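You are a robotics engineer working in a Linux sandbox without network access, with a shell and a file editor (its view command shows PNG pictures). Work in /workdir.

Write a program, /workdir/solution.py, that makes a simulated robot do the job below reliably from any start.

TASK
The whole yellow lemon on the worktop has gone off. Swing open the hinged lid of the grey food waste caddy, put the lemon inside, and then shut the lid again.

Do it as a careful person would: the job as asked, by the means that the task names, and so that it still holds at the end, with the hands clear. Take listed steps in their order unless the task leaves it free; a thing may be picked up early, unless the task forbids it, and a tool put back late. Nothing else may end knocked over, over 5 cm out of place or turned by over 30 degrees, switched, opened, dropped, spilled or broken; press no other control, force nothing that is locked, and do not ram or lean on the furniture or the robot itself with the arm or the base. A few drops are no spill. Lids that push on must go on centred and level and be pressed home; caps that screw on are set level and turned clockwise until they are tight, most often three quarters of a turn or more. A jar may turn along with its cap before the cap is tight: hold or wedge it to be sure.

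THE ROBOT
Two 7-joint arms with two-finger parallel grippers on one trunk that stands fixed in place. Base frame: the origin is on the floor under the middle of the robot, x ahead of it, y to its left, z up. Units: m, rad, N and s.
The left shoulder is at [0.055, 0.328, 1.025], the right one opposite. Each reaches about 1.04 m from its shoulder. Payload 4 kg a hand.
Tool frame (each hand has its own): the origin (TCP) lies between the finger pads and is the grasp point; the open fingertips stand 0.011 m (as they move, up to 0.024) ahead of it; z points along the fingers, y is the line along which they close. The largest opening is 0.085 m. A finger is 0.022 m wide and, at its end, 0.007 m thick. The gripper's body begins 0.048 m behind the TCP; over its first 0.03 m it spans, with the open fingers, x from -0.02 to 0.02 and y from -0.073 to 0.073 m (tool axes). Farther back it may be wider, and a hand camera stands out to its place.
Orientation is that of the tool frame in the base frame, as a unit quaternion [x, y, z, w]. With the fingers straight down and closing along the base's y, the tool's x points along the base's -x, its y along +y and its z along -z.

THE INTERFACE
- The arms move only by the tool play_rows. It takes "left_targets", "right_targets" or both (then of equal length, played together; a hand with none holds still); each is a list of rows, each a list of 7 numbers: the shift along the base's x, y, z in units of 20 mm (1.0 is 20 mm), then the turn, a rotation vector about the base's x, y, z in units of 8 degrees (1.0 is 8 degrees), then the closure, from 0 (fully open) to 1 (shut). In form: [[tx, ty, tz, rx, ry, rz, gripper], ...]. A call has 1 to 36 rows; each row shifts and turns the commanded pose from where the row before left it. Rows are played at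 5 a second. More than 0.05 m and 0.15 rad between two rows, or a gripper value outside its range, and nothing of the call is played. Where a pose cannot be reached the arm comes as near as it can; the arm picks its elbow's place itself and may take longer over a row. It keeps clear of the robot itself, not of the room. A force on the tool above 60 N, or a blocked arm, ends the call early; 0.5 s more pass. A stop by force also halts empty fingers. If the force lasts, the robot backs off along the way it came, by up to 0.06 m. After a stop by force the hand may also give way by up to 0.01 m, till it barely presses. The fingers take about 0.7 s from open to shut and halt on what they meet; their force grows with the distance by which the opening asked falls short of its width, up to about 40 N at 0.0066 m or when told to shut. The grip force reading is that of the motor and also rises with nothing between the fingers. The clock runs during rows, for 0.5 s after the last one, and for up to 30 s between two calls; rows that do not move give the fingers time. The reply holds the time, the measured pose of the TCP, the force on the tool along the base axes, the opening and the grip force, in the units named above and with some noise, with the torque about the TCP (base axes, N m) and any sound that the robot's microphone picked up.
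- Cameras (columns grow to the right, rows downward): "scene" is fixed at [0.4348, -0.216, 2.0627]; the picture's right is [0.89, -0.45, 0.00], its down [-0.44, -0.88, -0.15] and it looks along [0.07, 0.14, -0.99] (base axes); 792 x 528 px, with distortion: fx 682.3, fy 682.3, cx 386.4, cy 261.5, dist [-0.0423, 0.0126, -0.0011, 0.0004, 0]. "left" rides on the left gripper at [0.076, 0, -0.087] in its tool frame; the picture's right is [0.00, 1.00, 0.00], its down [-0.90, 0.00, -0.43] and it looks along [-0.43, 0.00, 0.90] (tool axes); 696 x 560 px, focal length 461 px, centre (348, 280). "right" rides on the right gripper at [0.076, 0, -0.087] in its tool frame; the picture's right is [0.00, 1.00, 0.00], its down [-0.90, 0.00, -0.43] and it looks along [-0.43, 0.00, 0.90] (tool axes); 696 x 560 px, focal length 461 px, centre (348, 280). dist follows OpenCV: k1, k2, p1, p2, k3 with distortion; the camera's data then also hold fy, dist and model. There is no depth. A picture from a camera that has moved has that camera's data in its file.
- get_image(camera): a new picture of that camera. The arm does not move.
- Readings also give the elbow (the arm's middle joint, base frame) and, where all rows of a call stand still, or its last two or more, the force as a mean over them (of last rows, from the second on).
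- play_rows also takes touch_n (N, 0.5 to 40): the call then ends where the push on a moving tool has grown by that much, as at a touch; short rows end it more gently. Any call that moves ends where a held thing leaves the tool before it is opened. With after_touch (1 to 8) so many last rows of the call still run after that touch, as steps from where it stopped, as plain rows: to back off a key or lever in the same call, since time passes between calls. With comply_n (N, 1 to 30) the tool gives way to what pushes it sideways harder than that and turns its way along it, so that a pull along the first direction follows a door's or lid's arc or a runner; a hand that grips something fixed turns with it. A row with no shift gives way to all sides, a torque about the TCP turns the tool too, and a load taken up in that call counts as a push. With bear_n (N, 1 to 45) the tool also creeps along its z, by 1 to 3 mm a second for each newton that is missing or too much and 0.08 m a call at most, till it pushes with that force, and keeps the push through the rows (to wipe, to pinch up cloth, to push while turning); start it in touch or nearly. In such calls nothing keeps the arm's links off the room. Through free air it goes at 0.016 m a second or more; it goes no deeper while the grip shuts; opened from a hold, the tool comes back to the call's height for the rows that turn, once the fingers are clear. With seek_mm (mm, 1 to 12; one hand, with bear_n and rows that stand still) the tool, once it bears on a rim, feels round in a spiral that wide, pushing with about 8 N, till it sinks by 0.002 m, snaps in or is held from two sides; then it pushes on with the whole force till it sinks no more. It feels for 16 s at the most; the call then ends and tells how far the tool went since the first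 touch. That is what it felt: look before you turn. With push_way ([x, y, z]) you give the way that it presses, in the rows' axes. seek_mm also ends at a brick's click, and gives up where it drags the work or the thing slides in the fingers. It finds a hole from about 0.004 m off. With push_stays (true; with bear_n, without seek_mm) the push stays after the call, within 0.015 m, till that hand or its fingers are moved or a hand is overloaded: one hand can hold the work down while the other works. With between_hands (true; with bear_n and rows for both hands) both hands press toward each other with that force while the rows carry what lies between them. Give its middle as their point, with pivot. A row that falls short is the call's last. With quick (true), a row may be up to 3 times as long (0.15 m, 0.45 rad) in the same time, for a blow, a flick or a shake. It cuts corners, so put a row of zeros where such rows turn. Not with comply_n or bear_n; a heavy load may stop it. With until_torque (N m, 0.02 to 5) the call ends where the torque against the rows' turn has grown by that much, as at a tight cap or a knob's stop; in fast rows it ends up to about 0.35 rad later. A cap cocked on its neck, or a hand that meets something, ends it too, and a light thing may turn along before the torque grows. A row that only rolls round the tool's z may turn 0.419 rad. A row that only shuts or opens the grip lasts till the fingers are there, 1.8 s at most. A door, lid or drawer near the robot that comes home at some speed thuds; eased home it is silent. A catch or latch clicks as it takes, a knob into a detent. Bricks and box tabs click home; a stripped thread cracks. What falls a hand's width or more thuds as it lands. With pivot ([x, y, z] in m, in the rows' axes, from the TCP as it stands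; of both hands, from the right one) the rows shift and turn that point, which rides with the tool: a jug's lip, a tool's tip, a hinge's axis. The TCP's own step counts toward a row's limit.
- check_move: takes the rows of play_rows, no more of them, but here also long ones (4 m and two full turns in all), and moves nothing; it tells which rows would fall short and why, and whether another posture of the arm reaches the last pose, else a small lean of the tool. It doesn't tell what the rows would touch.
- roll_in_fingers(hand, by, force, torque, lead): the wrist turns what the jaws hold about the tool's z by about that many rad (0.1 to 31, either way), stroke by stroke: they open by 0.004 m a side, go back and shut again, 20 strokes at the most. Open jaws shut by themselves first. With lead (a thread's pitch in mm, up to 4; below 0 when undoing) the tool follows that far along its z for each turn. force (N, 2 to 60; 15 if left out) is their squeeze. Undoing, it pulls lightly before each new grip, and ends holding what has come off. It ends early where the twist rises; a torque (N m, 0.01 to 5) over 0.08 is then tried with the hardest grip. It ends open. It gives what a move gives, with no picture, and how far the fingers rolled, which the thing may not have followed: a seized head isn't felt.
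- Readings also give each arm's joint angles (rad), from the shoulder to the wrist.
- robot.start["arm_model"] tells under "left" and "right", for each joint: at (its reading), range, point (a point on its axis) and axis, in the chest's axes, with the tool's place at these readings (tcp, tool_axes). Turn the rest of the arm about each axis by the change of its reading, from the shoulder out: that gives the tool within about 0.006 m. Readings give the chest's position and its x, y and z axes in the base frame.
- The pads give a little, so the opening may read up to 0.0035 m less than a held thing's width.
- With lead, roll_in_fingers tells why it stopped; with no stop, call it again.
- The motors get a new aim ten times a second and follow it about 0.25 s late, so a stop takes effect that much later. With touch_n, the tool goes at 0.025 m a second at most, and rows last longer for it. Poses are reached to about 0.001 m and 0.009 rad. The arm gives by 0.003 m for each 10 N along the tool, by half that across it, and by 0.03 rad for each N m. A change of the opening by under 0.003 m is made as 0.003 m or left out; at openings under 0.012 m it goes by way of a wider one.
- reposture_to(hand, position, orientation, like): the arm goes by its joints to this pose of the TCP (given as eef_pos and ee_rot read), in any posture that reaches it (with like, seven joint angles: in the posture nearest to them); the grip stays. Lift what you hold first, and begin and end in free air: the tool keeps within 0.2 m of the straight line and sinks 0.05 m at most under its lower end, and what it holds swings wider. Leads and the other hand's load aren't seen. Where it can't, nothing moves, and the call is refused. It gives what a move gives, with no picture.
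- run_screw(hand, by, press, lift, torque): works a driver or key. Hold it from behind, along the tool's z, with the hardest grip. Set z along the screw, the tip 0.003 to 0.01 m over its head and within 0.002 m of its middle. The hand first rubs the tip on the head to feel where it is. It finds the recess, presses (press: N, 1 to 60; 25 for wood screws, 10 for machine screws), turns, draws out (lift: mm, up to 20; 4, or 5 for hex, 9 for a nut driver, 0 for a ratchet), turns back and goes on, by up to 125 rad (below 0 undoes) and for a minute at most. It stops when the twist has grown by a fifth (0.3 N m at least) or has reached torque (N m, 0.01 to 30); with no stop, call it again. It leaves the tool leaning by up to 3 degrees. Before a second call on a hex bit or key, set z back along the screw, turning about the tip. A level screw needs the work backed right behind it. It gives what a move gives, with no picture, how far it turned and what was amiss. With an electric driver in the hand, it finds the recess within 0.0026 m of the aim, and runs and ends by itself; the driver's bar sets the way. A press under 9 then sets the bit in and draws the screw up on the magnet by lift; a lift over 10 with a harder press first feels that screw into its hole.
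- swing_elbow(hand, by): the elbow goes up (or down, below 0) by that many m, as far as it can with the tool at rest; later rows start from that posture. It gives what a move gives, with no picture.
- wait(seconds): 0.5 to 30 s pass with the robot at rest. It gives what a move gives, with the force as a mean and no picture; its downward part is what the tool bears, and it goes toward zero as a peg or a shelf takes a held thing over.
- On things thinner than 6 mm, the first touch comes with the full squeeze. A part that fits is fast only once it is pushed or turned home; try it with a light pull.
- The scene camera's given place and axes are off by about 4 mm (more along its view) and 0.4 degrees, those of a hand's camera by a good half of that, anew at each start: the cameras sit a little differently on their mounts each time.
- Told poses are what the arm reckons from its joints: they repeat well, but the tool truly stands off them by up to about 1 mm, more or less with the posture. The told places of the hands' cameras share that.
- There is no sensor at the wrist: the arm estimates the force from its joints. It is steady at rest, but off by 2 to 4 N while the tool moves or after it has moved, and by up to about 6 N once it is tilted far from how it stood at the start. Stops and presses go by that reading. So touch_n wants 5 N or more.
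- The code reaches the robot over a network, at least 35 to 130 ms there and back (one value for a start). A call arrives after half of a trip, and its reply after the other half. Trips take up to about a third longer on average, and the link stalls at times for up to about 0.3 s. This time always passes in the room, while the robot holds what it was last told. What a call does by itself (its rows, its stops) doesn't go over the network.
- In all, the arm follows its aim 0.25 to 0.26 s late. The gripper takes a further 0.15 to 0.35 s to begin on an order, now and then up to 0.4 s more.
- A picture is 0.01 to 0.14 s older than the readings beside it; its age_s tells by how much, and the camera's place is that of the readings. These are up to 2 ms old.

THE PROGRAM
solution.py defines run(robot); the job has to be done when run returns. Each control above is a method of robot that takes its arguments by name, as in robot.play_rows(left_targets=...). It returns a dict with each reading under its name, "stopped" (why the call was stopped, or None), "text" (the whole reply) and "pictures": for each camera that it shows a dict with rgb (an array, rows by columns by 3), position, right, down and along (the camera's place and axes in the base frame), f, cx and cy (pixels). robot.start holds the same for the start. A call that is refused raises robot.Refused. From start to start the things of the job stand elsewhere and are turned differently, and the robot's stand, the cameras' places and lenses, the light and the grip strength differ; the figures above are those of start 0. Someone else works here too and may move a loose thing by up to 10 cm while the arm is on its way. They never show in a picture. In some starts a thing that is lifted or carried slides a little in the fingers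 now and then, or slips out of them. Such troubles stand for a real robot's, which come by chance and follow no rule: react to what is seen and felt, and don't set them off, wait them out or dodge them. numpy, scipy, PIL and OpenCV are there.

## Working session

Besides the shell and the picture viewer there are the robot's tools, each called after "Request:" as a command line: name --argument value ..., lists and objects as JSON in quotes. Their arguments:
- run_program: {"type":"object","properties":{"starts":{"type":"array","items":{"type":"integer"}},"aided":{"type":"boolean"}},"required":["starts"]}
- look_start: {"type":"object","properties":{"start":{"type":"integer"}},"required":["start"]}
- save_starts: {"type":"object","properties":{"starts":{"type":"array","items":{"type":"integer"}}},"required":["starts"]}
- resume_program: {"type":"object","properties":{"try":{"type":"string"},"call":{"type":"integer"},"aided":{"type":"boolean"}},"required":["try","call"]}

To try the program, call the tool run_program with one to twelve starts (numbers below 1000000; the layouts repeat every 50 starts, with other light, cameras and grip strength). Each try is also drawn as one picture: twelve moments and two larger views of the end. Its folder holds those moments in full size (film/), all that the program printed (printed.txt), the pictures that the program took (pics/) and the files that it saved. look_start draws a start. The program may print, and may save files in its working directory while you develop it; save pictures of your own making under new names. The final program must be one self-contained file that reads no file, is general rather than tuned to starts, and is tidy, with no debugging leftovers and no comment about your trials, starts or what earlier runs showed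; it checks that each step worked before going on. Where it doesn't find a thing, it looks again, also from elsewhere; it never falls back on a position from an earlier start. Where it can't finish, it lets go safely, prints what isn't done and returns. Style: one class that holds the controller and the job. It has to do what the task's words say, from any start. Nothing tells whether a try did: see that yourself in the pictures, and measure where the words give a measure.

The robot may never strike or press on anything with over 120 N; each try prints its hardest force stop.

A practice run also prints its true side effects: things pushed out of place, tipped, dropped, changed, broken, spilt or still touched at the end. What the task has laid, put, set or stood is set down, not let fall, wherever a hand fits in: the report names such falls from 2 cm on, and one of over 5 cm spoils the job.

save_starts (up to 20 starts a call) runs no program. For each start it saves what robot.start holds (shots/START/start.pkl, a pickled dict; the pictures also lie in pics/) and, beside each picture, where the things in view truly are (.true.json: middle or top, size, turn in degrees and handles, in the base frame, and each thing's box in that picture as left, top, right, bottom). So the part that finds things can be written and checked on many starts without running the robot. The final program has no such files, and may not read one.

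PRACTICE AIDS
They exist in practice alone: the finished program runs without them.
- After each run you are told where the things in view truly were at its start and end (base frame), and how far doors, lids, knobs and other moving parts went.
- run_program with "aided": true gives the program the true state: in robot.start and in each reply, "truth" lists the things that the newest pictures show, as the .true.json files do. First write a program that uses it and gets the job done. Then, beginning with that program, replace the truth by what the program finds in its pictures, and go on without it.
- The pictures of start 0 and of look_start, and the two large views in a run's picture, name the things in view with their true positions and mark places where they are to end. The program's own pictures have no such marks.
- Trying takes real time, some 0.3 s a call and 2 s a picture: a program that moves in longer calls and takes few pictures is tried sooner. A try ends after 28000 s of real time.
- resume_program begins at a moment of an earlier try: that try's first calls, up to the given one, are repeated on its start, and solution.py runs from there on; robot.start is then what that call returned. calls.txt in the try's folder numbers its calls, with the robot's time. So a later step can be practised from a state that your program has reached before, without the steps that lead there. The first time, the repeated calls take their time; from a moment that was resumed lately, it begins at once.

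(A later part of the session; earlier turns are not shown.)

```bash
cd /workdir; sed -n 1,420p dev/main.py
```

```text
"""Swing the food waste caddy's lid open by its tab, set the lemon down inside and shut the lid."""
import cv2
import numpy as np
from scipy.spatial.transform import Rotation, Slerp

UP = np.array([0.0, 0.0, 1.0])
RANDOM = np.random.default_rng(0)
WORKTOP = 0.9
CLEAR_DEPTH = 0.39  # behind this much of the worktop stand the tap and the washing-up

SIDE = {"left": 1, "right": -1}
UPPER_ARM, FOREARM, HAND = 0.4208, 0.3145, 0.3096
RAISE = np.array([0, -0.3, -0.35, 0, 0, 0])  # lifts a resting hand well above the open lid
FULL_OPENING = 0.0853
CAMERA_PLACE = np.array([0.076, 0.0, -0.087])
CAMERA_AXES = {"right": (0, 1, 0), "down": (-0.902, 0, -0.4317), "along": (-0.4317, 0, 0.902)}

# The caddy's frame: origin under its middle, x toward the tab, z up. The lid's frame starts at the hinge.
HINGE = np.array([-0.095, 0.0, 0.189])
TAB = np.array([0.1955, 0.0, 0.004])
TAB_SECTION = np.array([(190, 0, 6.5), (196, 0, 6.5), (197.5, 0, 5), (197.5, 0, 3), (196, 0, 1.8), (190, 0, 1.8)]) / 1000
TAB_WIDTH = 0.07
RIM, RIM_RADIUS = np.array([(0.187, 0, 0.005), (0.187, 0, 0.007)]), 0.005  # the lid's rounded edge beside the tab
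OPEN = np.radians(108)
ARC = np.linspace(0, OPEN, 13)
CADDY_FLOOR = 0.004
QUARTER_TURN = np.array([0, 0, 0, np.pi / 2, 0, 0])
LEMON_RADIUS, LEMON_REACH = 0.029, 0.04
NO_BALLS = np.zeros((0, 4))
RELAY_COST = 3.0  # of passing the lemon from one arm to the other, in the planner's measure

# Pinches of the tab's two ends: where across the pad they lie, the hand's roll, and the hand's range
# of lean toward the hinge, on the way and with the lid shut (degrees, 0 is square to the lid).
PINCHES = [(-0.0085, 0, (-135, 42.5), (-110, 42.5)), (0.0085, 0, (-200, -45), (-92, -45))]
PINCHES += [(-0.009, roll, (-50, 42.5), (-3, 42.5)) for roll in (-14, -7, 7, 14)]


# ---------------------------------------------------------------- geometry

def unit(v):
    return v / np.linalg.norm(v, axis=-1, keepdims=True)


def turn(axis, angle):
    """Rotation matrices about a coordinate axis."""
    c, s = np.cos(angle), np.sin(angle)
    i, j = (axis + 1) % 3, (axis + 2) % 3
    R = np.zeros(np.shape(angle) + (3, 3))
    R[..., axis, axis] = 1
    R[..., i, i], R[..., i, j], R[..., j, i], R[..., j, j] = c, -s, s, c
    return R


def frames(poses):
    """Positions and rotations for rows of x, y, z, yaw and two tilts."""
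    return poses[..., :3], turn(0, poses[..., 4]) @ turn(1, poses[..., 5]) @ turn(2, poses[..., 3])


def placed(points, origin, axes):
    return origin[..., None, :] + points @ np.swapaxes(axes, -1, -2)


def beyond(a, b):
    """Signed distance from the region where both a and b are negative."""
    return np.hypot(np.maximum(a, 0), np.maximum(b, 0)) + np.minimum(np.maximum(a, b), 0)


def outside(x, y, half_x, half_y, radius):
    """Signed distance from a rounded rectangle."""
    return beyond(np.abs(x) - half_x + radius, np.abs(y) - half_y + radius) - radius


def caddy_gap(points, lid, with_bail=True):
    """Signed distance from the caddy's wall, lid and folded carrying handle."""
    x, y, z = np.moveaxis(points, -1, 0)
    side = outside(x, y, 0.088, 0.101, 0.033) + 0.07 * np.clip(0.188 - z, 0, 0.188)
    gap = beyond(np.abs(side - 0.003) - 0.0035, z - 0.188)
    if with_bail:
        gap = np.minimum(gap, beyond(np.maximum(outside(x + 0.064, y, 0.068, 0.117, 0.01), -side), np.abs(z - 0.156) - 0.009))
    x, z = x - HINGE[0], z - HINGE[2]
    x, z = x * np.cos(lid) + z * np.sin(lid), z * np.cos(lid) - x * np.sin(lid)
    return np.minimum(gap, beyond(outside(x - 0.096, y, 0.091, 0.104, 0.035), np.abs(z - 0.006) - 0.001) - 0.005)


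def minimise(cost, start, spread, rounds=12, count=160):
    """Cross-entropy search; cost takes one candidate per row."""
    mean = best = np.array(start, float)
    cover = np.diag(np.square(spread))
    for _ in range(rounds):
        tries = np.vstack([best, mean, RANDOM.multivariate_normal(mean, cover, count)])
        costs = cost(tries)
        elite = tries[np.argsort(costs)[:count // 8]]
        cover = 0.3 * cover + 0.7 * (elite - mean).T @ (elite - mean) / len(elite)
        mean, best = elite.mean(0), elite[0]
    return best, costs.min()


def penalty(slack):
    """Cost of margins that are comfortable from 1 on and broken below 0."""
    return (np.maximum(1 - slack, 0) ** 2 + 20 * np.maximum(-slack, 0)).sum(-1)


# ---------------------------------------------------------------- arm and hand

def shoulder(hand):
    return np.array([0.06, 0.33 * SIDE[hand], 1.025])


def joints_for(hand, p, R):
    """The six angles that give a tool pose with the elbow at its highest."""
    wrist = p - HAND * R[..., 2] - shoulder(hand)
    span = np.linalg.norm(wrist, axis=-1)
    swing = np.arctan2(wrist[..., 1], wrist[..., 0])
    bend = np.arccos(np.clip((span ** 2 - UPPER_ARM ** 2 - FOREARM ** 2) / (2 * UPPER_ARM * FOREARM), -1, 1))
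    lean = np.arccos(wrist[..., 2] / span) - np.arctan2(FOREARM * np.sin(bend), UPPER_ARM + FOREARM * np.cos(bend))
    M = turn(1, -lean - bend) @ turn(2, -swing) @ R * [-1, -1, 1]
    return np.stack([swing, lean, bend, np.arctan2(M[..., 1, 2], M[..., 0, 2]),
                     np.arccos(np.clip(M[..., 2, 2], -1, 1)), np.arctan2(M[..., 2, 1], -M[..., 2, 0])], -1)


def elbow_at(hand, q):
    return shoulder(hand) + UPPER_ARM * (turn(2, q[..., 0]) @ turn(1, q[..., 1]))[..., 2]


def pose_for(hand, q):
    fore = turn(2, q[..., 0]) @ turn(1, q[..., 1] + q[..., 2])
    R = fore @ turn(2, q[..., 3]) @ turn(1, q[..., 4]) @ turn(2, q[..., 5]) * [-1, -1, 1]
    return elbow_at(hand, q) + FOREARM * fore[..., 2] + HAND * R[..., 2], R


def rest_joints(hand, swing=1.35):
    return np.array([swing * SIDE[hand], 0.0, 1.45, 0.0, 1.55, 0.0])


def pad_tip(width):
    """How far the fingertips stand ahead of the TCP at an opening."""
    return np.sqrt(0.0575 ** 2 - (width / 2 - 0.0057) ** 2) - 0.033


def pinch_depth(roll):
    """How far the middle of a pinched tab lies behind the fingertips."""
    return 0.004 + TAB_WIDTH / 2 * abs(np.sin(roll)) if roll else 0.0025


def seat(pinch, lean):
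    """How far out from its place on the tab a pinch stands when the pads touch the lid's rim."""
    across, roll, _ = pinch
    gaps = np.arange(-0.002, 0.008, 0.0002)
    rim = placed((RIM[:, None] - TAB - np.outer(gaps, [1, 0, 0])).reshape(-1, 3), np.zeros(3), turn(1, lean))
    reach = pinch_depth(roll) + TAB_WIDTH / 2 * abs(np.sin(roll))
    clear = beyond(np.abs(rim[..., 0] + across) - 0.011, -rim[..., 2] - reach) > RIM_RADIUS
    return gaps[clear.reshape(np.shape(lean) + (2, -1)).all(-2).argmax(-1)]


def hand_balls(width, with_fingertips=True):
    """The hand as rows of x, y, z and radius in the tool frame."""
    y, tip = width / 2, pad_tip(width)
    half = [(0, 0.046 + 0.4 * y, -0.038, 0.013), (0, 0.059, -0.062, 0.015), (0, 0.055, -0.084, 0.015),
            (0, 0.036, -0.056, 0.02), (0, 0.022, -0.08, 0.028), (0.06, 0.028, -0.154, 0.025)]
    if with_fingertips:
        half += [(0, y + 0.012, tip - 0.03, 0.011)] + [(x, y + 0.004, tip - 0.005, 0.007) for x in (-0.006, 0.006)]
    middle = [(0, 0, z, 0.041) for z in np.arange(-0.115, -0.28, -0.025)]
    middle += [(-0.042, 0, -0.1, 0.025), (0.082, 0, -0.098, 0.026), (0.06, 0, -0.154, 0.025)]
    return np.vstack([half, np.array(half) * [1, -1, 1, 1], middle])


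# ---------------------------------------------------------------- pictures

def project(view, points):
    local = (points - view["position"]) @ np.column_stack([view["right"], view["down"], view["along"]])
    x, y = np.moveaxis(local[..., :2] / np.maximum(local[..., 2:], 0.01), -1, 0)
    if view.get("dist") is not None:
        k1, k2, p1, p2, k3 = view["dist"]
        r = np.minimum(x * x + y * y, 2.0)
        gain = 1 + r * (k1 + r * (k2 + r * k3))
        x, y = x * gain + 2 * p1 * x * y + p2 * (r + 2 * x * x), y * gain + p1 * (r + 2 * y * y) + 2 * p2 * x * y
    return np.stack([view["cx"] + view["f"] * x, view["cy"] + view.get("fy", view["f"]) * y], -1)


def sight(view, pixels):
    """Unit rays through pixels."""
    matrix = np.array([[view["f"], 0, view["cx"]], [0, view.get("fy", view["f"]), view["cy"]], [0, 0, 1.0]])
    lens = np.zeros(5) if view.get("dist") is None else np.array(view["dist"], float)
    flat = cv2.undistortPoints(pixels.reshape(-1, 1, 2).astype(float), matrix, lens)[:, 0]
    return unit(flat[:, :1] * view["right"] + flat[:, 1:] * view["down"] + view["along"])


def in_view(view, points):
    pixels = project(view, points)
    return ((pixels > 3) & (pixels < np.array(view["rgb"].shape[1::-1]) - 4)).all(-1)


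def sample(image, pixels):
    flat = pixels.reshape(-1, pixels.shape[-2], 2).astype(np.float32)
    return cv2.remap(image, flat, None, cv2.INTER_LINEAR).reshape(*pixels.shape[:-1], -1)


def gradients(view, blur):
    known = view.setdefault("gradients", {})
    if blur not in known:
        image = cv2.GaussianBlur(np.sqrt(view["rgb"].astype(np.float32) / 255), (0, 0), blur)
        known[blur] = [cv2.Sobel(image, cv2.CV_32F, 1 - k, k) * blur / 8 for k in (0, 1)]
    return known[blur]


def support(view, blur, points, tangents, origin, axes):
    """From 0 to 1 for each outline point: how clearly the picture shows an edge along its tangent."""
    pixels = project(view, placed(points, origin, axes))
    way = project(view, placed(points + 0.001 * tangents, origin, axes)) - pixels
    way /= np.linalg.norm(way, axis=-1, keepdims=True) + 1e-9
    gx, gy = (sample(slope, pixels) for slope in gradients(view, blur))
    across = np.linalg.norm(gx * way[..., 1:] - gy * way[..., :1], axis=-1)
    along = np.linalg.norm(gx * way[..., :1] + gy * way[..., 1:], axis=-1)
    edge = np.maximum(across - along, 0)
    return edge / (edge + 0.03)


def polyline(corners, count):
    """Evenly spaced points and their tangents."""
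    corners = np.asarray(corners, float)
    run = np.r_[0, np.cumsum(np.linalg.norm(np.diff(corners, axis=0), axis=1))]
    marks = (np.arange(count) + 0.5) / count * run[-1]
    points = np.column_stack([np.interp(marks, run, column) for column in corners.T])
    return points, unit(np.diff(corners, axis=0))[np.searchsorted(run, marks) - 1]


def ring(half_x, half_y, radius, height, count):
    """A level rounded rectangle, anticlockwise."""
    angles = np.linspace(0, np.pi / 2, 12) + np.pi / 2 * np.arange(4)[:, None]
    x = np.array([[1], [-1], [-1], [1]]) * (half_x - radius) + radius * np.cos(angles)
    y = np.array([[1], [1], [-1], [-1]]) * (half_y - radius) + radius * np.sin(angles)
    corners = np.column_stack([x.ravel(), y.ravel(), np.full(x.size, height)])
    return polyline(np.vstack([corners, corners[0]]), count)


def contour(points, tangents, radius, eye, side=None):
    """The silhouette of a tube round a line; by default the outer one of an anticlockwise line."""
    side = np.sign((eye - points)[:, 2:]) if side is None else side
    return points + radius * side * unit(np.cross(tangents, eye - points)), tangents


def pad_edges(width):
    """The edges of both finger pads that the hand's camera sees, in the tool frame."""
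    lines = [((0.0108, y, -0.024), (0.0108, y, 0.005)) for y in (0.0016, 0.0067)]
    lines += [((-0.0108, 0, -0.024), (-0.0108, 0, 0.005)), ((-0.007, 0, 0.0109), (0.007, 0, 0.0109)),
              ((0.0108, 0.002, -0.0263), (0.0108, 0.006, -0.0263)), ((0.0096, 0.001, 0.0097), (0.0096, 0.006, 0.0097)),
              ((-0.009, 0, -0.0263), (0.009, 0, -0.0263))]
    parts = [polyline((np.array(line) + [0, width / 2, 0]) * [1, side, 1], 7) for line in lines for side in (1, -1)]
    return [np.vstack(column) for column in zip(*parts)]


def tab_edges(eye):
    """The outline of the tab as an eye sees it, all in the lid's frame."""
    rays = unit((TAB_SECTION - eye) * [1, 0, 1])
    bearings = np.cross(rays, rays.mean(0))[:, 1]
    a, b, half = TAB_SECTION[bearings.argmin()], TAB_SECTION[bearings.argmax()], np.array([0, TAB_WIDTH / 2, 0])
    return [polyline([a - half, a + half], 10), polyline([b - half, b + half], 10),
            polyline([a - half, b - half], 4), polyline([a + half, b + half], 4)]


def caddy_edges(eye, lid):
    """The caddy's outline points and tangents that an eye sees, all in the caddy's frame."""
    swing = turn(1, -lid)
    lid_eye = (eye - HINGE) @ swing
    points, tangents = ring(0.0905, 0.1035, 0.0345, 0.006, 80)
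    free = (points[:, 0] < 0) | (np.abs(points[:, 1]) > 0.037)
    slab = contour(points[free] + [0.096, 0, 0], tangents[free], 0.0055, lid_eye)
    points, tangents = ring(0.092, 0.105, 0.035, 0.012 if lid_eye[2] > 0.006 else 0.0, 48)
    face = points + [0.096, 0, 0], tangents
    parts = [(p @ swing.T + HINGE, t @ swing.T) for p, t in [slab, face] + tab_edges(lid_eye)]
    bail = np.array([(0, 0.115, 0.164), (-0.116, 0.115, 0.152), (-0.127, 0.104, 0.152)])
    bail = polyline(np.vstack([bail, bail[::-1] * [1, -1, 1]]), 20)
    parts += [contour(*bail, 0.003, eye, side) for side in (1, -1)]
    parts.append(contour(*ring(0.092, 0.105, 0.037, 0.184, 40), 0.0038, eye))
    if lid:
        parts += [ring(0.094, 0.107, 0.04, 0.188, 40), ring(0.087, 0.1, 0.033, 0.188, 40), ring(0.072, 0.086, 0.029, 0.007, 24)]
    points, tangents = (np.vstack(column) for column in zip(*parts))
    rays = points[:, None] + np.arange(0.008, 0.3, 0.002)[:, None] * unit(eye - points)[:, None]
    seen = caddy_gap(rays, lid, with_bail=False).min(1) > -0.0015
    return points[seen], tangents[seen]


def visible_edges(view, pose, lid):
    origin, axes = frames(pose)
    points, tangents = caddy_edges((view["position"] - origin) @ axes, lid)
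    keep = in_view(view, placed(points, origin, axes)) & ~hidden(view, placed(points, origin, axes))
    return points[keep], tangents[keep]


def fit_caddy(views, pose, lid, spread, blurs):
    """Move the caddy's model onto the pictures' edges; gives the score and the pose."""
    spread = np.array([spread, spread, 0.001, spread * 8, 0.003, 0.003])
    for blur in blurs:
        edges = [visible_edges(view, pose, lid) for view in views]
        if min(len(points) for points, _ in edges) < 20:
            return 0.0, pose

        def cost(poses):
            unlevel = (((poses[:, [2, 4, 5]] - [WORKTOP, 0, 0]) / [0.001, 0.004, 0.004]) ** 2).sum(1)
            seen = [support(view, blur, *edge, *frames(poses)) for view, edge in zip(views, edges)]
            return 0.003 * unlevel - np.hstack(seen).mean(1)

        pose, value = minimise(cost, pose, spread, 8, 96)
        spread = spread / 2
    return -value, pose


def evidence(view, pose, lid):
    """How much more of the caddy's outline the picture shows than chance would; fair between open and shut."""
    edges = visible_edges(view, pose, lid)
    return (support(view, 1.2, *edges, *frames(pose)) - 0.25).sum() if len(edges[0]) else 0.0


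def hidden(view, points):
    """Which points the robot's own hand, or what it holds, covers."""
    balls = view.get("covers", NO_BALLS)
    rays, centres = unit(points - view["position"]), balls[:, :3] - view["position"]
    ahead = rays @ centres.T
    return ((ahead > 0) & ((centres ** 2).sum(1) - ahead ** 2 < balls[:, 3] ** 2)).any(1)


def pose_grid(xs, ys, yaws):
    x, y, yaw = np.meshgrid(xs, ys, yaws)
    return np.column_stack([x.ravel(), y.ravel(), np.full(x.size, WORKTOP), yaw.ravel(), np.zeros((x.size, 2))])


def peaks(poses, scores, apart):
    """The four best poses that lie so far apart."""
    found = []
    for _ in range(4):
        found.append(poses[scores.argmax()])
        scores = np.where(np.linalg.norm(poses[:, :2] - found[-1][:2], axis=1) < apart, -np.inf, scores)
    return found


def search_caddy(view):
    """Rough poses, up to quarter turns, of plain rounded rectangles at the height of the caddy's top."""
    poses = pose_grid(np.arange(0.2, 1, 0.0125), np.arange(-0.85, 0.7, 0.0125), np.arange(0, np.pi, np.pi / 18))
    poses = poses[in_view(view, poses[:, :3] + 0.19 * UP)]
    busy = np.sqrt(sum((slope ** 2).sum(-1) for slope in gradients(view, 1.5)))
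    busy = cv2.GaussianBlur(busy / (busy + 0.03), (0, 0), 3)
    points, tangents = ring(0.096, 0.109, 0.04, 0.192, 32)
    inner = np.vstack([points * [k, k, 1] for k in (0.75, 0.4)])[::2]
    scores = np.concatenate([support(view, 3, points, tangents, *frames(some)).mean(1)
                             - sample(busy, project(view, placed(inner, *frames(some)))).mean((1, 2))
                             for some in np.array_split(poses, len(poses) // 10000 + 1)])
    return peaks(poses, scores, 0.04)


def search_near(view, pose, lid, span):
    """Rough poses of the caddy within a span of a known one."""
    edges, steps = visible_edges(view, pose, lid), np.linspace(-span, span, 25)
    if len(edges[0]) < 20:
        return []
    poses = pose_grid(pose[0] + steps, pose[1] + steps, pose[3] + 3 * steps[::2])
    return peaks(poses, support(view, 3, *edges, *frames(poses)).mean(1), span / 7)


def caddy_guesses(view, near):
    """Rough poses and lid angles of the caddy: near a pose if one is given, else anywhere in the picture."""
    if near is not None:
        return [(rough, lid) for lid in (0.0, OPEN) for rough in search_near(view, near, lid, 0.13)]
    return [(rough + quarter * QUARTER_TURN, lid) for rough in search_caddy(view) for quarter in range(4) for lid in (0.0, OPEN)]


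def yellow_blobs(view, height):
    """Centre, heading and size of each lemon-yellow patch, taken to lie at a height; the yellowest first."""
    r, g, b = np.moveaxis(cv2.GaussianBlur(view["rgb"].astype(np.float32), (0, 0), 1), -1, 0)
    yellow = (g - b - np.abs(r - g)) / (np.maximum(r, g) + 15)
    mask = cv2.morphologyEx((yellow > 0.25).astype(np.uint8), cv2.MORPH_OPEN, np.ones((3, 3)))
    count, labels, stats, _ = cv2.connectedComponentsWithStats(mask)
    found = []
    for label in 1 + np.flatnonzero(stats[1:count, cv2.CC_STAT_AREA] > 60):
        patch = labels == label
        strength = np.percentile(yellow[patch], 75)
        core = patch & (yellow > 0.5 * strength)
        rays = sight(view, cv2.convexHull(cv2.findNonZero(core.astype(np.uint8))))
        middle = unit(rays.mean(0))
        plane = np.linalg.svd(middle[None])[2][1:]
        m = cv2.moments((1000 * rays @ plane.T / (rays @ middle)[:, None]).astype(np.float32))
        if m["m00"] <= 0 or middle[2] > -0.2 or strength < 0.36:
            continue
        middle = unit(middle + np.array([m["m10"], m["m01"]]) / m["m00"] / 1000 @ plane)
        depth = (height - view["position"][2]) / middle[2]
        spread, ways = np.linalg.eigh(np.array([[m["mu20"], m["mu11"]], [m["mu11"], m["mu02"]]]) / m["m00"])
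        axis = ways[:, 1] @ plane
        axis -= middle * axis[2] / middle[2]
        found.append((strength, view["position"] + depth * middle, np.arctan2(axis[1], axis[0]), 0.004 * np.sqrt(spread) * depth))
    return [blob[1:] for blob in sorted(found, key=lambda blob: -blob[0])]


def worktop_edge(view, origin):
    """The worktop's inward direction and its front edge's offset along it: where the wood begins."""
    x, y = np.meshgrid(*[np.arange(-0.6, 0.6, 0.008)] * 2)
    offsets = np.stack([x, y, 0 * x], -1)
    grey = np.median(sample(view["rgb"], project(view, origin + ring(0.05, 0.05, 0.02, 0.2, 40)[0])), 0)
    colour = cv2.blur(sample(view["rgb"], project(view, origin + offsets)) / np.maximum(grey, 1), (2, 2))
    seen = in_view(view, origin + offsets)
    wood, offsets = (colour[..., 2] < 0.72 * colour[..., 0])[seen], offsets[seen]
    ways = turn(2, np.radians(np.arange(-70, 71, 2)))[..., 0]
    steps = []
    for inward in ways:
        bins = np.round(offsets @ inward / 0.01).astype(int) + 100
        share = np.bincount(bins, wood, 200) / (np.bincount(bins, minlength=200) + 5)
        steps.append([share[k:k + 8].sum() - share[k - 8:k].sum() for k in range(70, 100)])
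    way, k = np.unravel_index(np.argmax(steps), np.shape(steps))
    return ways[way], origin @ ways[way] + (k - 30.5) * 0.01


class CaddyJob:
    """The controller of both arms and the steps of the job. A step that can't be done raises RuntimeError."""

    def __init__(self, robot):
        self.robot = robot
        self.state = dict(robot.start)
        self.aim = {hand: self.pose(hand) for hand in SIDE}
        self.opening = dict.fromkeys(SIDE, FULL_OPENING)
        self.load = dict.fromkeys(SIDE, NO_BALLS)
        self.mounts = {hand: self.calibrate(hand) for hand in SIDE}
        self.caddy = None
```

```bash
cd /workdir; sed -n 420,760p dev/main.py
```

```text
        self.caddy = None
        self.lid = 0.0
        self.inward, self.front = None, None
        self.picked_at = None

    # ------------------------------------------------------------ moving

    def pose(self, hand):
        return np.array(self.state[hand + "_eef_pos"]), Rotation.from_quat(self.state[hand + "_ee_rot"]).as_matrix()

    def width(self, hand):
        return self.state[hand + "_gripper_width"]

    def note(self, hand, reply):
        """Take in a reply; tells whether the hand stands where it was sent."""
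        self.state.update(reply)
        (p, R), (aim_p, aim_R) = self.pose(hand), self.aim[hand]
        arrived = (not reply["stopped"] and not any("out of reach" in key for key in reply)
                   and np.linalg.norm(p - aim_p) < 0.01 and Rotation.from_matrix(R @ aim_R.T).magnitude() < 0.08)
        if not arrived:
            self.aim[hand] = p, R
        return arrived

    def rows(self, hand, p, R, step):
        """Even rows from the present aim through the poses, and the pose after each row."""
        p = np.vstack([self.aim[hand][0], p])
        R = Rotation.from_matrix(np.vstack([self.aim[hand][1][None], np.reshape(R, (-1, 3, 3))]))
        lengths = np.maximum(np.linalg.norm(np.diff(p, axis=0), axis=1), (R[1:] * R[:-1].inv()).magnitude() / 4)
        run = np.r_[0, np.cumsum(lengths / step + 1e-9)]
        marks = np.linspace(0, run[-1], int(np.ceil(run[-1])) + 1)
        p, R = np.column_stack([np.interp(marks, run, column) for column in p.T]), Slerp(run, R)(marks)
        rows = np.column_stack([np.diff(p, axis=0) / 0.02, (R[1:] * R[:-1].inv()).as_rotvec() / np.radians(8),
                                np.full(len(p) - 1, 1 - self.opening[hand] / FULL_OPENING)])
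        return rows, p[1:], R[1:].as_matrix()

    def follow(self, hand, p, R, step=0.025, **options):
        """Move through the poses by so much a row; tells whether the last one was reached."""
        rows, p, R = self.rows(hand, p, R, step)
        for part in np.array_split(np.arange(len(rows)), (len(rows) + 35) // 36):
            self.aim[hand] = p[part[-1]], R[part[-1]]
            if not self.note(hand, self.robot.play_rows(**{hand + "_targets": rows[part].tolist()}, **options)):
                return False
        return True

    def grip(self, hand, opening):
        self.opening[hand] = opening
        row = [0.0] * 6 + [1 - opening / FULL_OPENING]
        self.note(hand, self.robot.play_rows(**{hand + "_targets": [row] * 3}))

    def raise_elbow(self, hand):
        """Bring the arm back to the posture that the plans assume."""
        lack = elbow_at(hand, joints_for(hand, *self.aim[hand]))[2] - self.state[hand + "_elbow"][2]
        if lack > 0.015:
            try:
                self.note(hand, self.robot.swing_elbow(hand=hand, by=float(lack)))
            except self.robot.Refused:
                pass

    def take_posture(self, hand, q):
        """Go by the joints to these angles; tells whether it got there."""
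        p, R = self.aim[hand] = pose_for(hand, q)
        like = np.insert(q, 2, 0) * np.array([-SIDE[hand], 1, SIDE[hand], 1, SIDE[hand], 1, SIDE[hand]])
        try:
            return self.note(hand, self.robot.reposture_to(hand=hand, position=p.tolist(), like=like.tolist(),
                                                           orientation=Rotation.from_matrix(R).as_quat().tolist()))
        except self.robot.Refused:
            self.aim[hand] = self.pose(hand)
            return False

    def unfold(self, hand, height, q):
        """From any posture, by way of a height, to these joint angles; tells whether it got there."""
        p, R = self.aim[hand]
        self.follow(hand, p + max(height - p[2], 0.01) * UP, R)
        return self.take_posture(hand, q)

    def sweep(self, hand, p, R):
        """Go round the caddy to a pose and raise the elbow there; tells whether it got there."""
        first = joints_for(hand, *self.aim[hand])
        first[5] += 2 * np.pi * round((SIDE[hand] * self.state[hand + "_joint angles"][6] - first[5]) / (2 * np.pi))
        cost, *poses = self.plan_route(hand, first, (p, R), self.load[hand])
        arrived = np.isfinite(cost) and self.follow(hand, *poses)
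        if not self.state["stopped"]:
            self.raise_elbow(hand)
        return arrived

    def travel(self, hand, p, R):
        """Go to a pose through free air, with the other arm at rest; tells whether it got there."""
        for other in set(SIDE) - {hand}:
            self.rest(other)
        for _ in range(3):
            if self.sweep(hand, p, R):
                return True
            if self.state["stopped"]:
                break
        return False

    def parking(self, hand):
        """The rest posture: beside the trunk, out of the scene camera's way and swung back clear of the lid's whole arc."""
        for swing in (1.35, 1.6, 1.85, 2.1):
            q = rest_joints(hand, swing)
            p, R = pose_for(hand, q)
            if self.caddy is None or all(self.slack(hand, p, R, self.balls(hand), lid, 0.1)[0] >= 1 for lid in ARC[::3]):
                break
        return q

    def stands_at(self, hand, q):
        return (np.linalg.norm(self.pose(hand)[0] - pose_for(hand, q)[0]) < 0.05
                and np.linalg.norm(self.state[hand + "_elbow"] - elbow_at(hand, q)) < 0.035)

    def rest(self, hand):
        q = self.parking(hand)
        if not self.stands_at(hand, q) and self.caddy is not None:
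            self.sweep(hand, *pose_for(hand, q))
        if not self.stands_at(hand, q) and self.unfold(hand, WORKTOP + 0.47, q + RAISE):
            self.take_posture(hand, q)

    # ------------------------------------------------------------ seeing

    def calibrate(self, hand):
        """Where the hand's camera truly sits in the tool frame, from the finger pads in its picture."""
        view = dict(self.robot.start["pictures"][hand], position=np.zeros(3), **CAMERA_AXES)
        points, tangents = pad_edges(self.width(hand))
        spread = np.array([0.002] * 3 + [0.004] * 3)
        error = np.zeros(6)
        for blur in (4, 2, 1):
            def cost(errors):
                seen = support(view, blur, points - CAMERA_PLACE, tangents, *frames(errors))
                return 0.002 * ((errors / spread) ** 2).sum(1) - seen.mean(1)

            error, _ = minimise(cost, error, spread * blur / 4)
        shift, R = frames(error)
        return CAMERA_PLACE - shift @ R, {name: np.array(axis) @ R for name, axis in CAMERA_AXES.items()}

    def look(self, camera):
        reply = self.robot.get_image(camera=camera)
        self.state.update(reply)
        view = dict(reply["pictures"][camera])
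        if camera in SIDE:
            (p, R), (place, axes) = self.pose(camera), self.mounts[camera]
            self.aim[camera] = p, R
            view.update({name: R @ axis for name, axis in axes.items()}, position=p + R @ place)
            balls = self.balls(camera)
            balls = balls[balls[:, 2] > -0.07]
            view["covers"] = np.column_stack([placed(balls[:, :3], p, R), balls[:, 3] + 0.002])
        return view

    def pan(self, hand):
        """Pictures from a hand that is raised at its rest and swung high over the worktop."""
        q, views = self.parking(hand), []
        if self.take_posture(hand, q + RAISE):
            for swing in (0.5, -0.1, -0.7):
                if self.take_posture(hand, rest_joints(hand, swing) + RAISE):
                    views.append(self.look(hand))
            self.take_posture(hand, q + RAISE)
        self.take_posture(hand, q)
        return views

    def lookouts(self):
        """Sets of pictures to seek things in: twice the scene's, with both arms out of the way, then the hands'."""
        for hand in SIDE:
            self.rest(hand)
        for _ in range(2):
            yield [self.look("scene")]
        yield [view for hand in SIDE for view in self.pan(hand)]

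    def find_caddy(self):
        """Find the caddy, first of all near where it last was, and tell its lid's state."""
        near = self.caddy
        for views in self.lookouts():
            fits = [(view, fit_caddy([view], rough, lid, 0.008, (3, 1.5, 0.8))[1], lid)
                    for view in views for rough, lid in caddy_guesses(view, near)]
            best = max(fits, key=lambda fit: evidence(*fit), default=None)
            if best and evidence(*best) > 30:
                view, self.caddy, self.lid = best
                if self.inward is None:
                    self.inward, self.front = worktop_edge(view, self.caddy[:3])
                return
            near = None
        raise RuntimeError("the caddy can't be found")

    def survey(self, view):
        """Refine the caddy's pose from close by; gives how far it was off, or infinity if it isn't seen."""
        fits = [fit_caddy([view], rough, self.lid, 0.002, (2.5, 1.2)) for rough in search_near(view, self.caddy, self.lid, 0.036)]
        score, pose = max(fits, key=lambda fit: fit[0], default=(0.0, None))
        if score < 0.36:
            return np.inf
        if not self.lid:
            # The shut caddy looks much the same from behind.
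            _, about = fit_caddy([view], pose + 2 * QUARTER_TURN, 0.0, 0.003, (2.5, 1.2))
            if evidence(view, about, 0.0) > evidence(view, pose, 0.0) + 4:
                pose = about
        off = np.linalg.norm((pose - self.caddy)[:4] * [1, 1, 1, 0.1])
        self.caddy = pose
        return off

    def confirm(self, views):
        """Fit the caddy to all these pictures at once; tells whether the last one still shows it there."""
        _, self.caddy = fit_caddy(views, self.caddy, self.lid, 0.0015, (2.5, 1.2))
        before, now = (fit_caddy([view], self.caddy, self.lid, 0.0005, (1.2,))[0] for view in views[-2:])
        return now > max(0.5 * before, 0.17)

    def spot_lemon(self, view, expected=None):
        """The lemon's centre and heading if the picture shows all of it outside the caddy."""
        for centre, heading, (short, long) in yellow_blobs(view, WORKTOP + LEMON_RADIUS):
            if 0.049 < short < 0.068 and long < 0.095 and not self.in_caddy(centre):
                # Seen end-on the lemon looks round and shows no heading.
                return centre, expected[1] if expected and long < 1.2 * short else heading
        return None

    def in_caddy(self, point):
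        origin, axes = frames(self.caddy)
        return outside(*((point - origin) @ axes)[:2], 0.078, 0.091, 0.03) < 0

    def sees_lemon_inside(self, view):
        blobs = yellow_blobs(view, self.caddy[2] + CADDY_FLOOR + LEMON_RADIUS)
        return any(self.in_caddy(centre) and size[0] > 0.012 for centre, _, size in blobs)

    def find_lemon(self):
        """The lemon's centre and heading on the worktop, or None if it lies in the caddy."""
        for views in self.lookouts():
            for view in views:
                lemon = self.spot_lemon(view)
                if lemon or self.sees_lemon_inside(view):
                    return lemon
        raise RuntimeError("the lemon can't be found")

    # ------------------------------------------------------------ planning

    def balls(self, hand):
        return np.vstack([hand_balls(self.width(hand)), self.load[hand]])

    def slack(self, hand, p, R, balls, lid, room):
        """Margins of tool poses: to the room, and to the arm's reach and joint ranges."""
        q = joints_for(hand, p, R)
        wrist, elbow = p - HAND * R[..., 2], elbow_at(hand, q)
        forearm = wrist[..., None, :] + np.linspace(0, 1, 8)[:, None] * (elbow - wrist)[..., None, :]
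        upper_arm = shoulder(hand) + np.linspace(0.5, 0.875, 4)[:, None] * (elbow - shoulder(hand))[..., None, :]
        points = np.concatenate([placed(balls[:, :3], p, R), forearm, upper_arm], -2)
        origin, axes = frames(self.caddy)
        gap = np.minimum(caddy_gap((points - origin) @ axes, np.asarray(lid)[..., None]), points[..., 2] - WORKTOP)
        gap = np.minimum(gap, self.front + CLEAR_DEPTH - points @ self.inward)
        gap = (gap - np.r_[balls[:, 3], np.full(12, 0.052)]) / np.r_[np.full(len(balls), room), np.full(12, max(room, 0.03))]
        span = wrist - shoulder(hand)
        # With the elbow swung to the best side, the wrist has to bend only this much.
        least_bend = (np.arccos((unit(span) * R[..., 2]).sum(-1).clip(-1, 1))
                      - np.arccos((unit(span) * unit(wrist - elbow)).sum(-1).clip(-1, 1)))
        return np.stack([gap.min(-1), (0.732 - np.linalg.norm(span, axis=-1)) / 0.04, (2.5 - q[..., 2]) / 0.3,
                         (2.8 - np.abs(q[..., 3])) / 0.8, (q[..., 4] - 0.15) / 0.35, (2.45 - q[..., 4]) / 0.6,
                         (2.0 - least_bend) / 0.25, (2.95 - np.abs(q[..., 5])) / 0.7], -1)

    def ease(self, hand, p, R):
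        """A comfortable pose in free air near the given one."""
        balls, spread = self.balls(hand), np.array([0.02] * 3 + [0.15] * 3)

        def poses(changes):
            shift, twist = frames(changes)
            return p + shift, twist @ R

        def cost(changes):
            return penalty(self.slack(hand, *poses(changes), balls, self.lid, 0.04)) + 0.15 * ((changes / spread) ** 2).sum(1)

        return poses(minimise(cost, np.zeros(6), spread, 8)[0])

    def viewpoint(self, hand, p, R):
        """A pose near the given one from which the camera looks down on the caddy's top and lid, past the fingers."""
        balls, spread = self.balls(hand), np.array([0.06] * 3 + [0.15] * 3)
        corners = ring(0.096, 0.109, 0.04, 0.0, 8)[0] + [0.096, 0, 0]
        corners = placed(np.vstack([corners, corners @ turn(1, self.lid)]) + HINGE, *frames(self.caddy))

        def poses(changes):
            shift, twist = frames(changes)
            return p + shift, twist @ R

        def cost(changes):
            places, turns = poses(changes)
            local = ((corners - places[:, None]) @ turns - CAMERA_PLACE) @ np.transpose(list(CAMERA_AXES.values()))
            x, y = np.moveaxis(local[..., :2] / local[..., 2:].clip(min=0.01), -1, 0)
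            cut = (np.abs(x) - 0.66).clip(min=0) + (np.abs(y + 0.18) - 0.36).clip(min=0)
            low = (0.65 - unit(places + turns @ CAMERA_PLACE - corners[:8].mean(0))[:, 2]).clip(min=0)
            return (penalty(self.slack(hand, places, turns, balls, self.lid, 0.07)) + 8 * cut.mean(1) + 8 * low ** 2
                    + 0.02 * ((changes / spread) ** 2).sum(1))

        return poses(minimise(cost, np.zeros(6), 2 * spread, 20)[0])

    def plan_route(self, hand, first, goal, load):
        """The cost and poses of a short sweep from joint angles round the caddy to a pose; infinite if it would touch."""
        last, balls = joints_for(hand, *goal), np.vstack([hand_balls(0.08), load])

        def route(bends, count):
            t = np.linspace(0, 1, count)[:, None]
            bow = np.sin(np.pi * t) * bends[..., None, :6] + np.sin(2 * np.pi * t) * bends[..., None, 6:]
            return pose_for(hand, first + t * (last - first) + bow)

        def cost(bends):
            p, R = route(bends, 31)
            slack = self.slack(hand, p, R, balls, self.lid, 0.05)
            # Half a stride is taken off each gap, so that the thin lid can't hide between two poses.
            gap = slack[..., 0] - np.linalg.norm(np.gradient(p, axis=1), axis=-1) / 2 / 0.05
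            slack[..., 0] = 1 + 2 * (gap - 1).clip(max=0) + 2 * gap.clip(max=0)
            costs = penalty(slack)
            if len(load):
                # A load stays low and over the middle of the free strip, where a slip does least harm.
                costs += np.minimum(((p @ self.inward - self.front - 0.13) / 0.12) ** 4, 6) + 2 * (p[..., 2] - WORKTOP)
            return costs.mean(1) + 0.3 * (bends[:, :6] ** 2 + 4 * bends[:, 6:] ** 2).sum(1)

        spread = min(1.0, np.abs(last - first).max() + 0.05) * np.repeat([0.3, 0.1], 6)
        for scatter in (0, 1.5, 2.5):
            seeds = scatter * spread * RANDOM.normal(size=(300 if scatter else 1, 12))
            bends, value = minimise(cost, seeds[cost(seeds).argmin()], spread, 14, 96)
            p, R = route(bends, 100)
            gaps = 0.05 * self.slack(hand, p, R, balls, self.lid, 0.05)[:, 0]
            if gaps.min() > min(0.015, gaps[0], max(gaps[-1], 0)) - 0.003:
                p[-1], R[-1] = goal
                return value, p[1:], R[1:]
        return np.inf, None, None

    def tab_pose(self, pinch, lean, lid, gap=0.0):
        """Tool poses that hold the tab, or stand off it by a gap, at lid angles and leans."""
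        across, roll, flip = pinch
        origin, axes = frames(self.caddy)
        lid_axes = axes @ turn(1, -lid)
        R = lid_axes @ turn(1, -lean) @ turn(0, np.pi + roll)
        contact = np.array([across, 0, pad_tip(TAB_WIDTH * np.cos(roll)) - pinch_depth(roll)])
        tab = origin + axes @ HINGE + lid_axes @ TAB + np.asarray(gap)[..., None] * lid_axes[..., 0]
        return tab - R @ contact, R * [flip, flip, 1]

    def stand_off(self, pinch, lean, lid, distance):
        """Tool poses just outside the lid's rim and a distance short of the tab."""
        # Leaning a little more keeps the gap from costing any reach.
        p, R = self.tab_pose(pinch, lean + 0.07 * np.maximum(lean, 0), lid, seat(pinch, lean) + 0.008)
        return p - distance * R[..., 2], R

    def plan_swings(self):
        """Ways to swing the lid, the best first: cost, hand, pinch and the lean at each angle of the arc."""
        balls, plans = hand_balls(0.075, with_fingertips=False), []
        for hand in SIDE:
            for across, roll, (low, high), (shut_low, shut_high) in PINCHES:
                for flip in (1, -1):
                    pinch = across, np.radians(roll), flip
                    degrees = np.arange(low, high + 1, 2.5)
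                    leans = np.radians(degrees)
```

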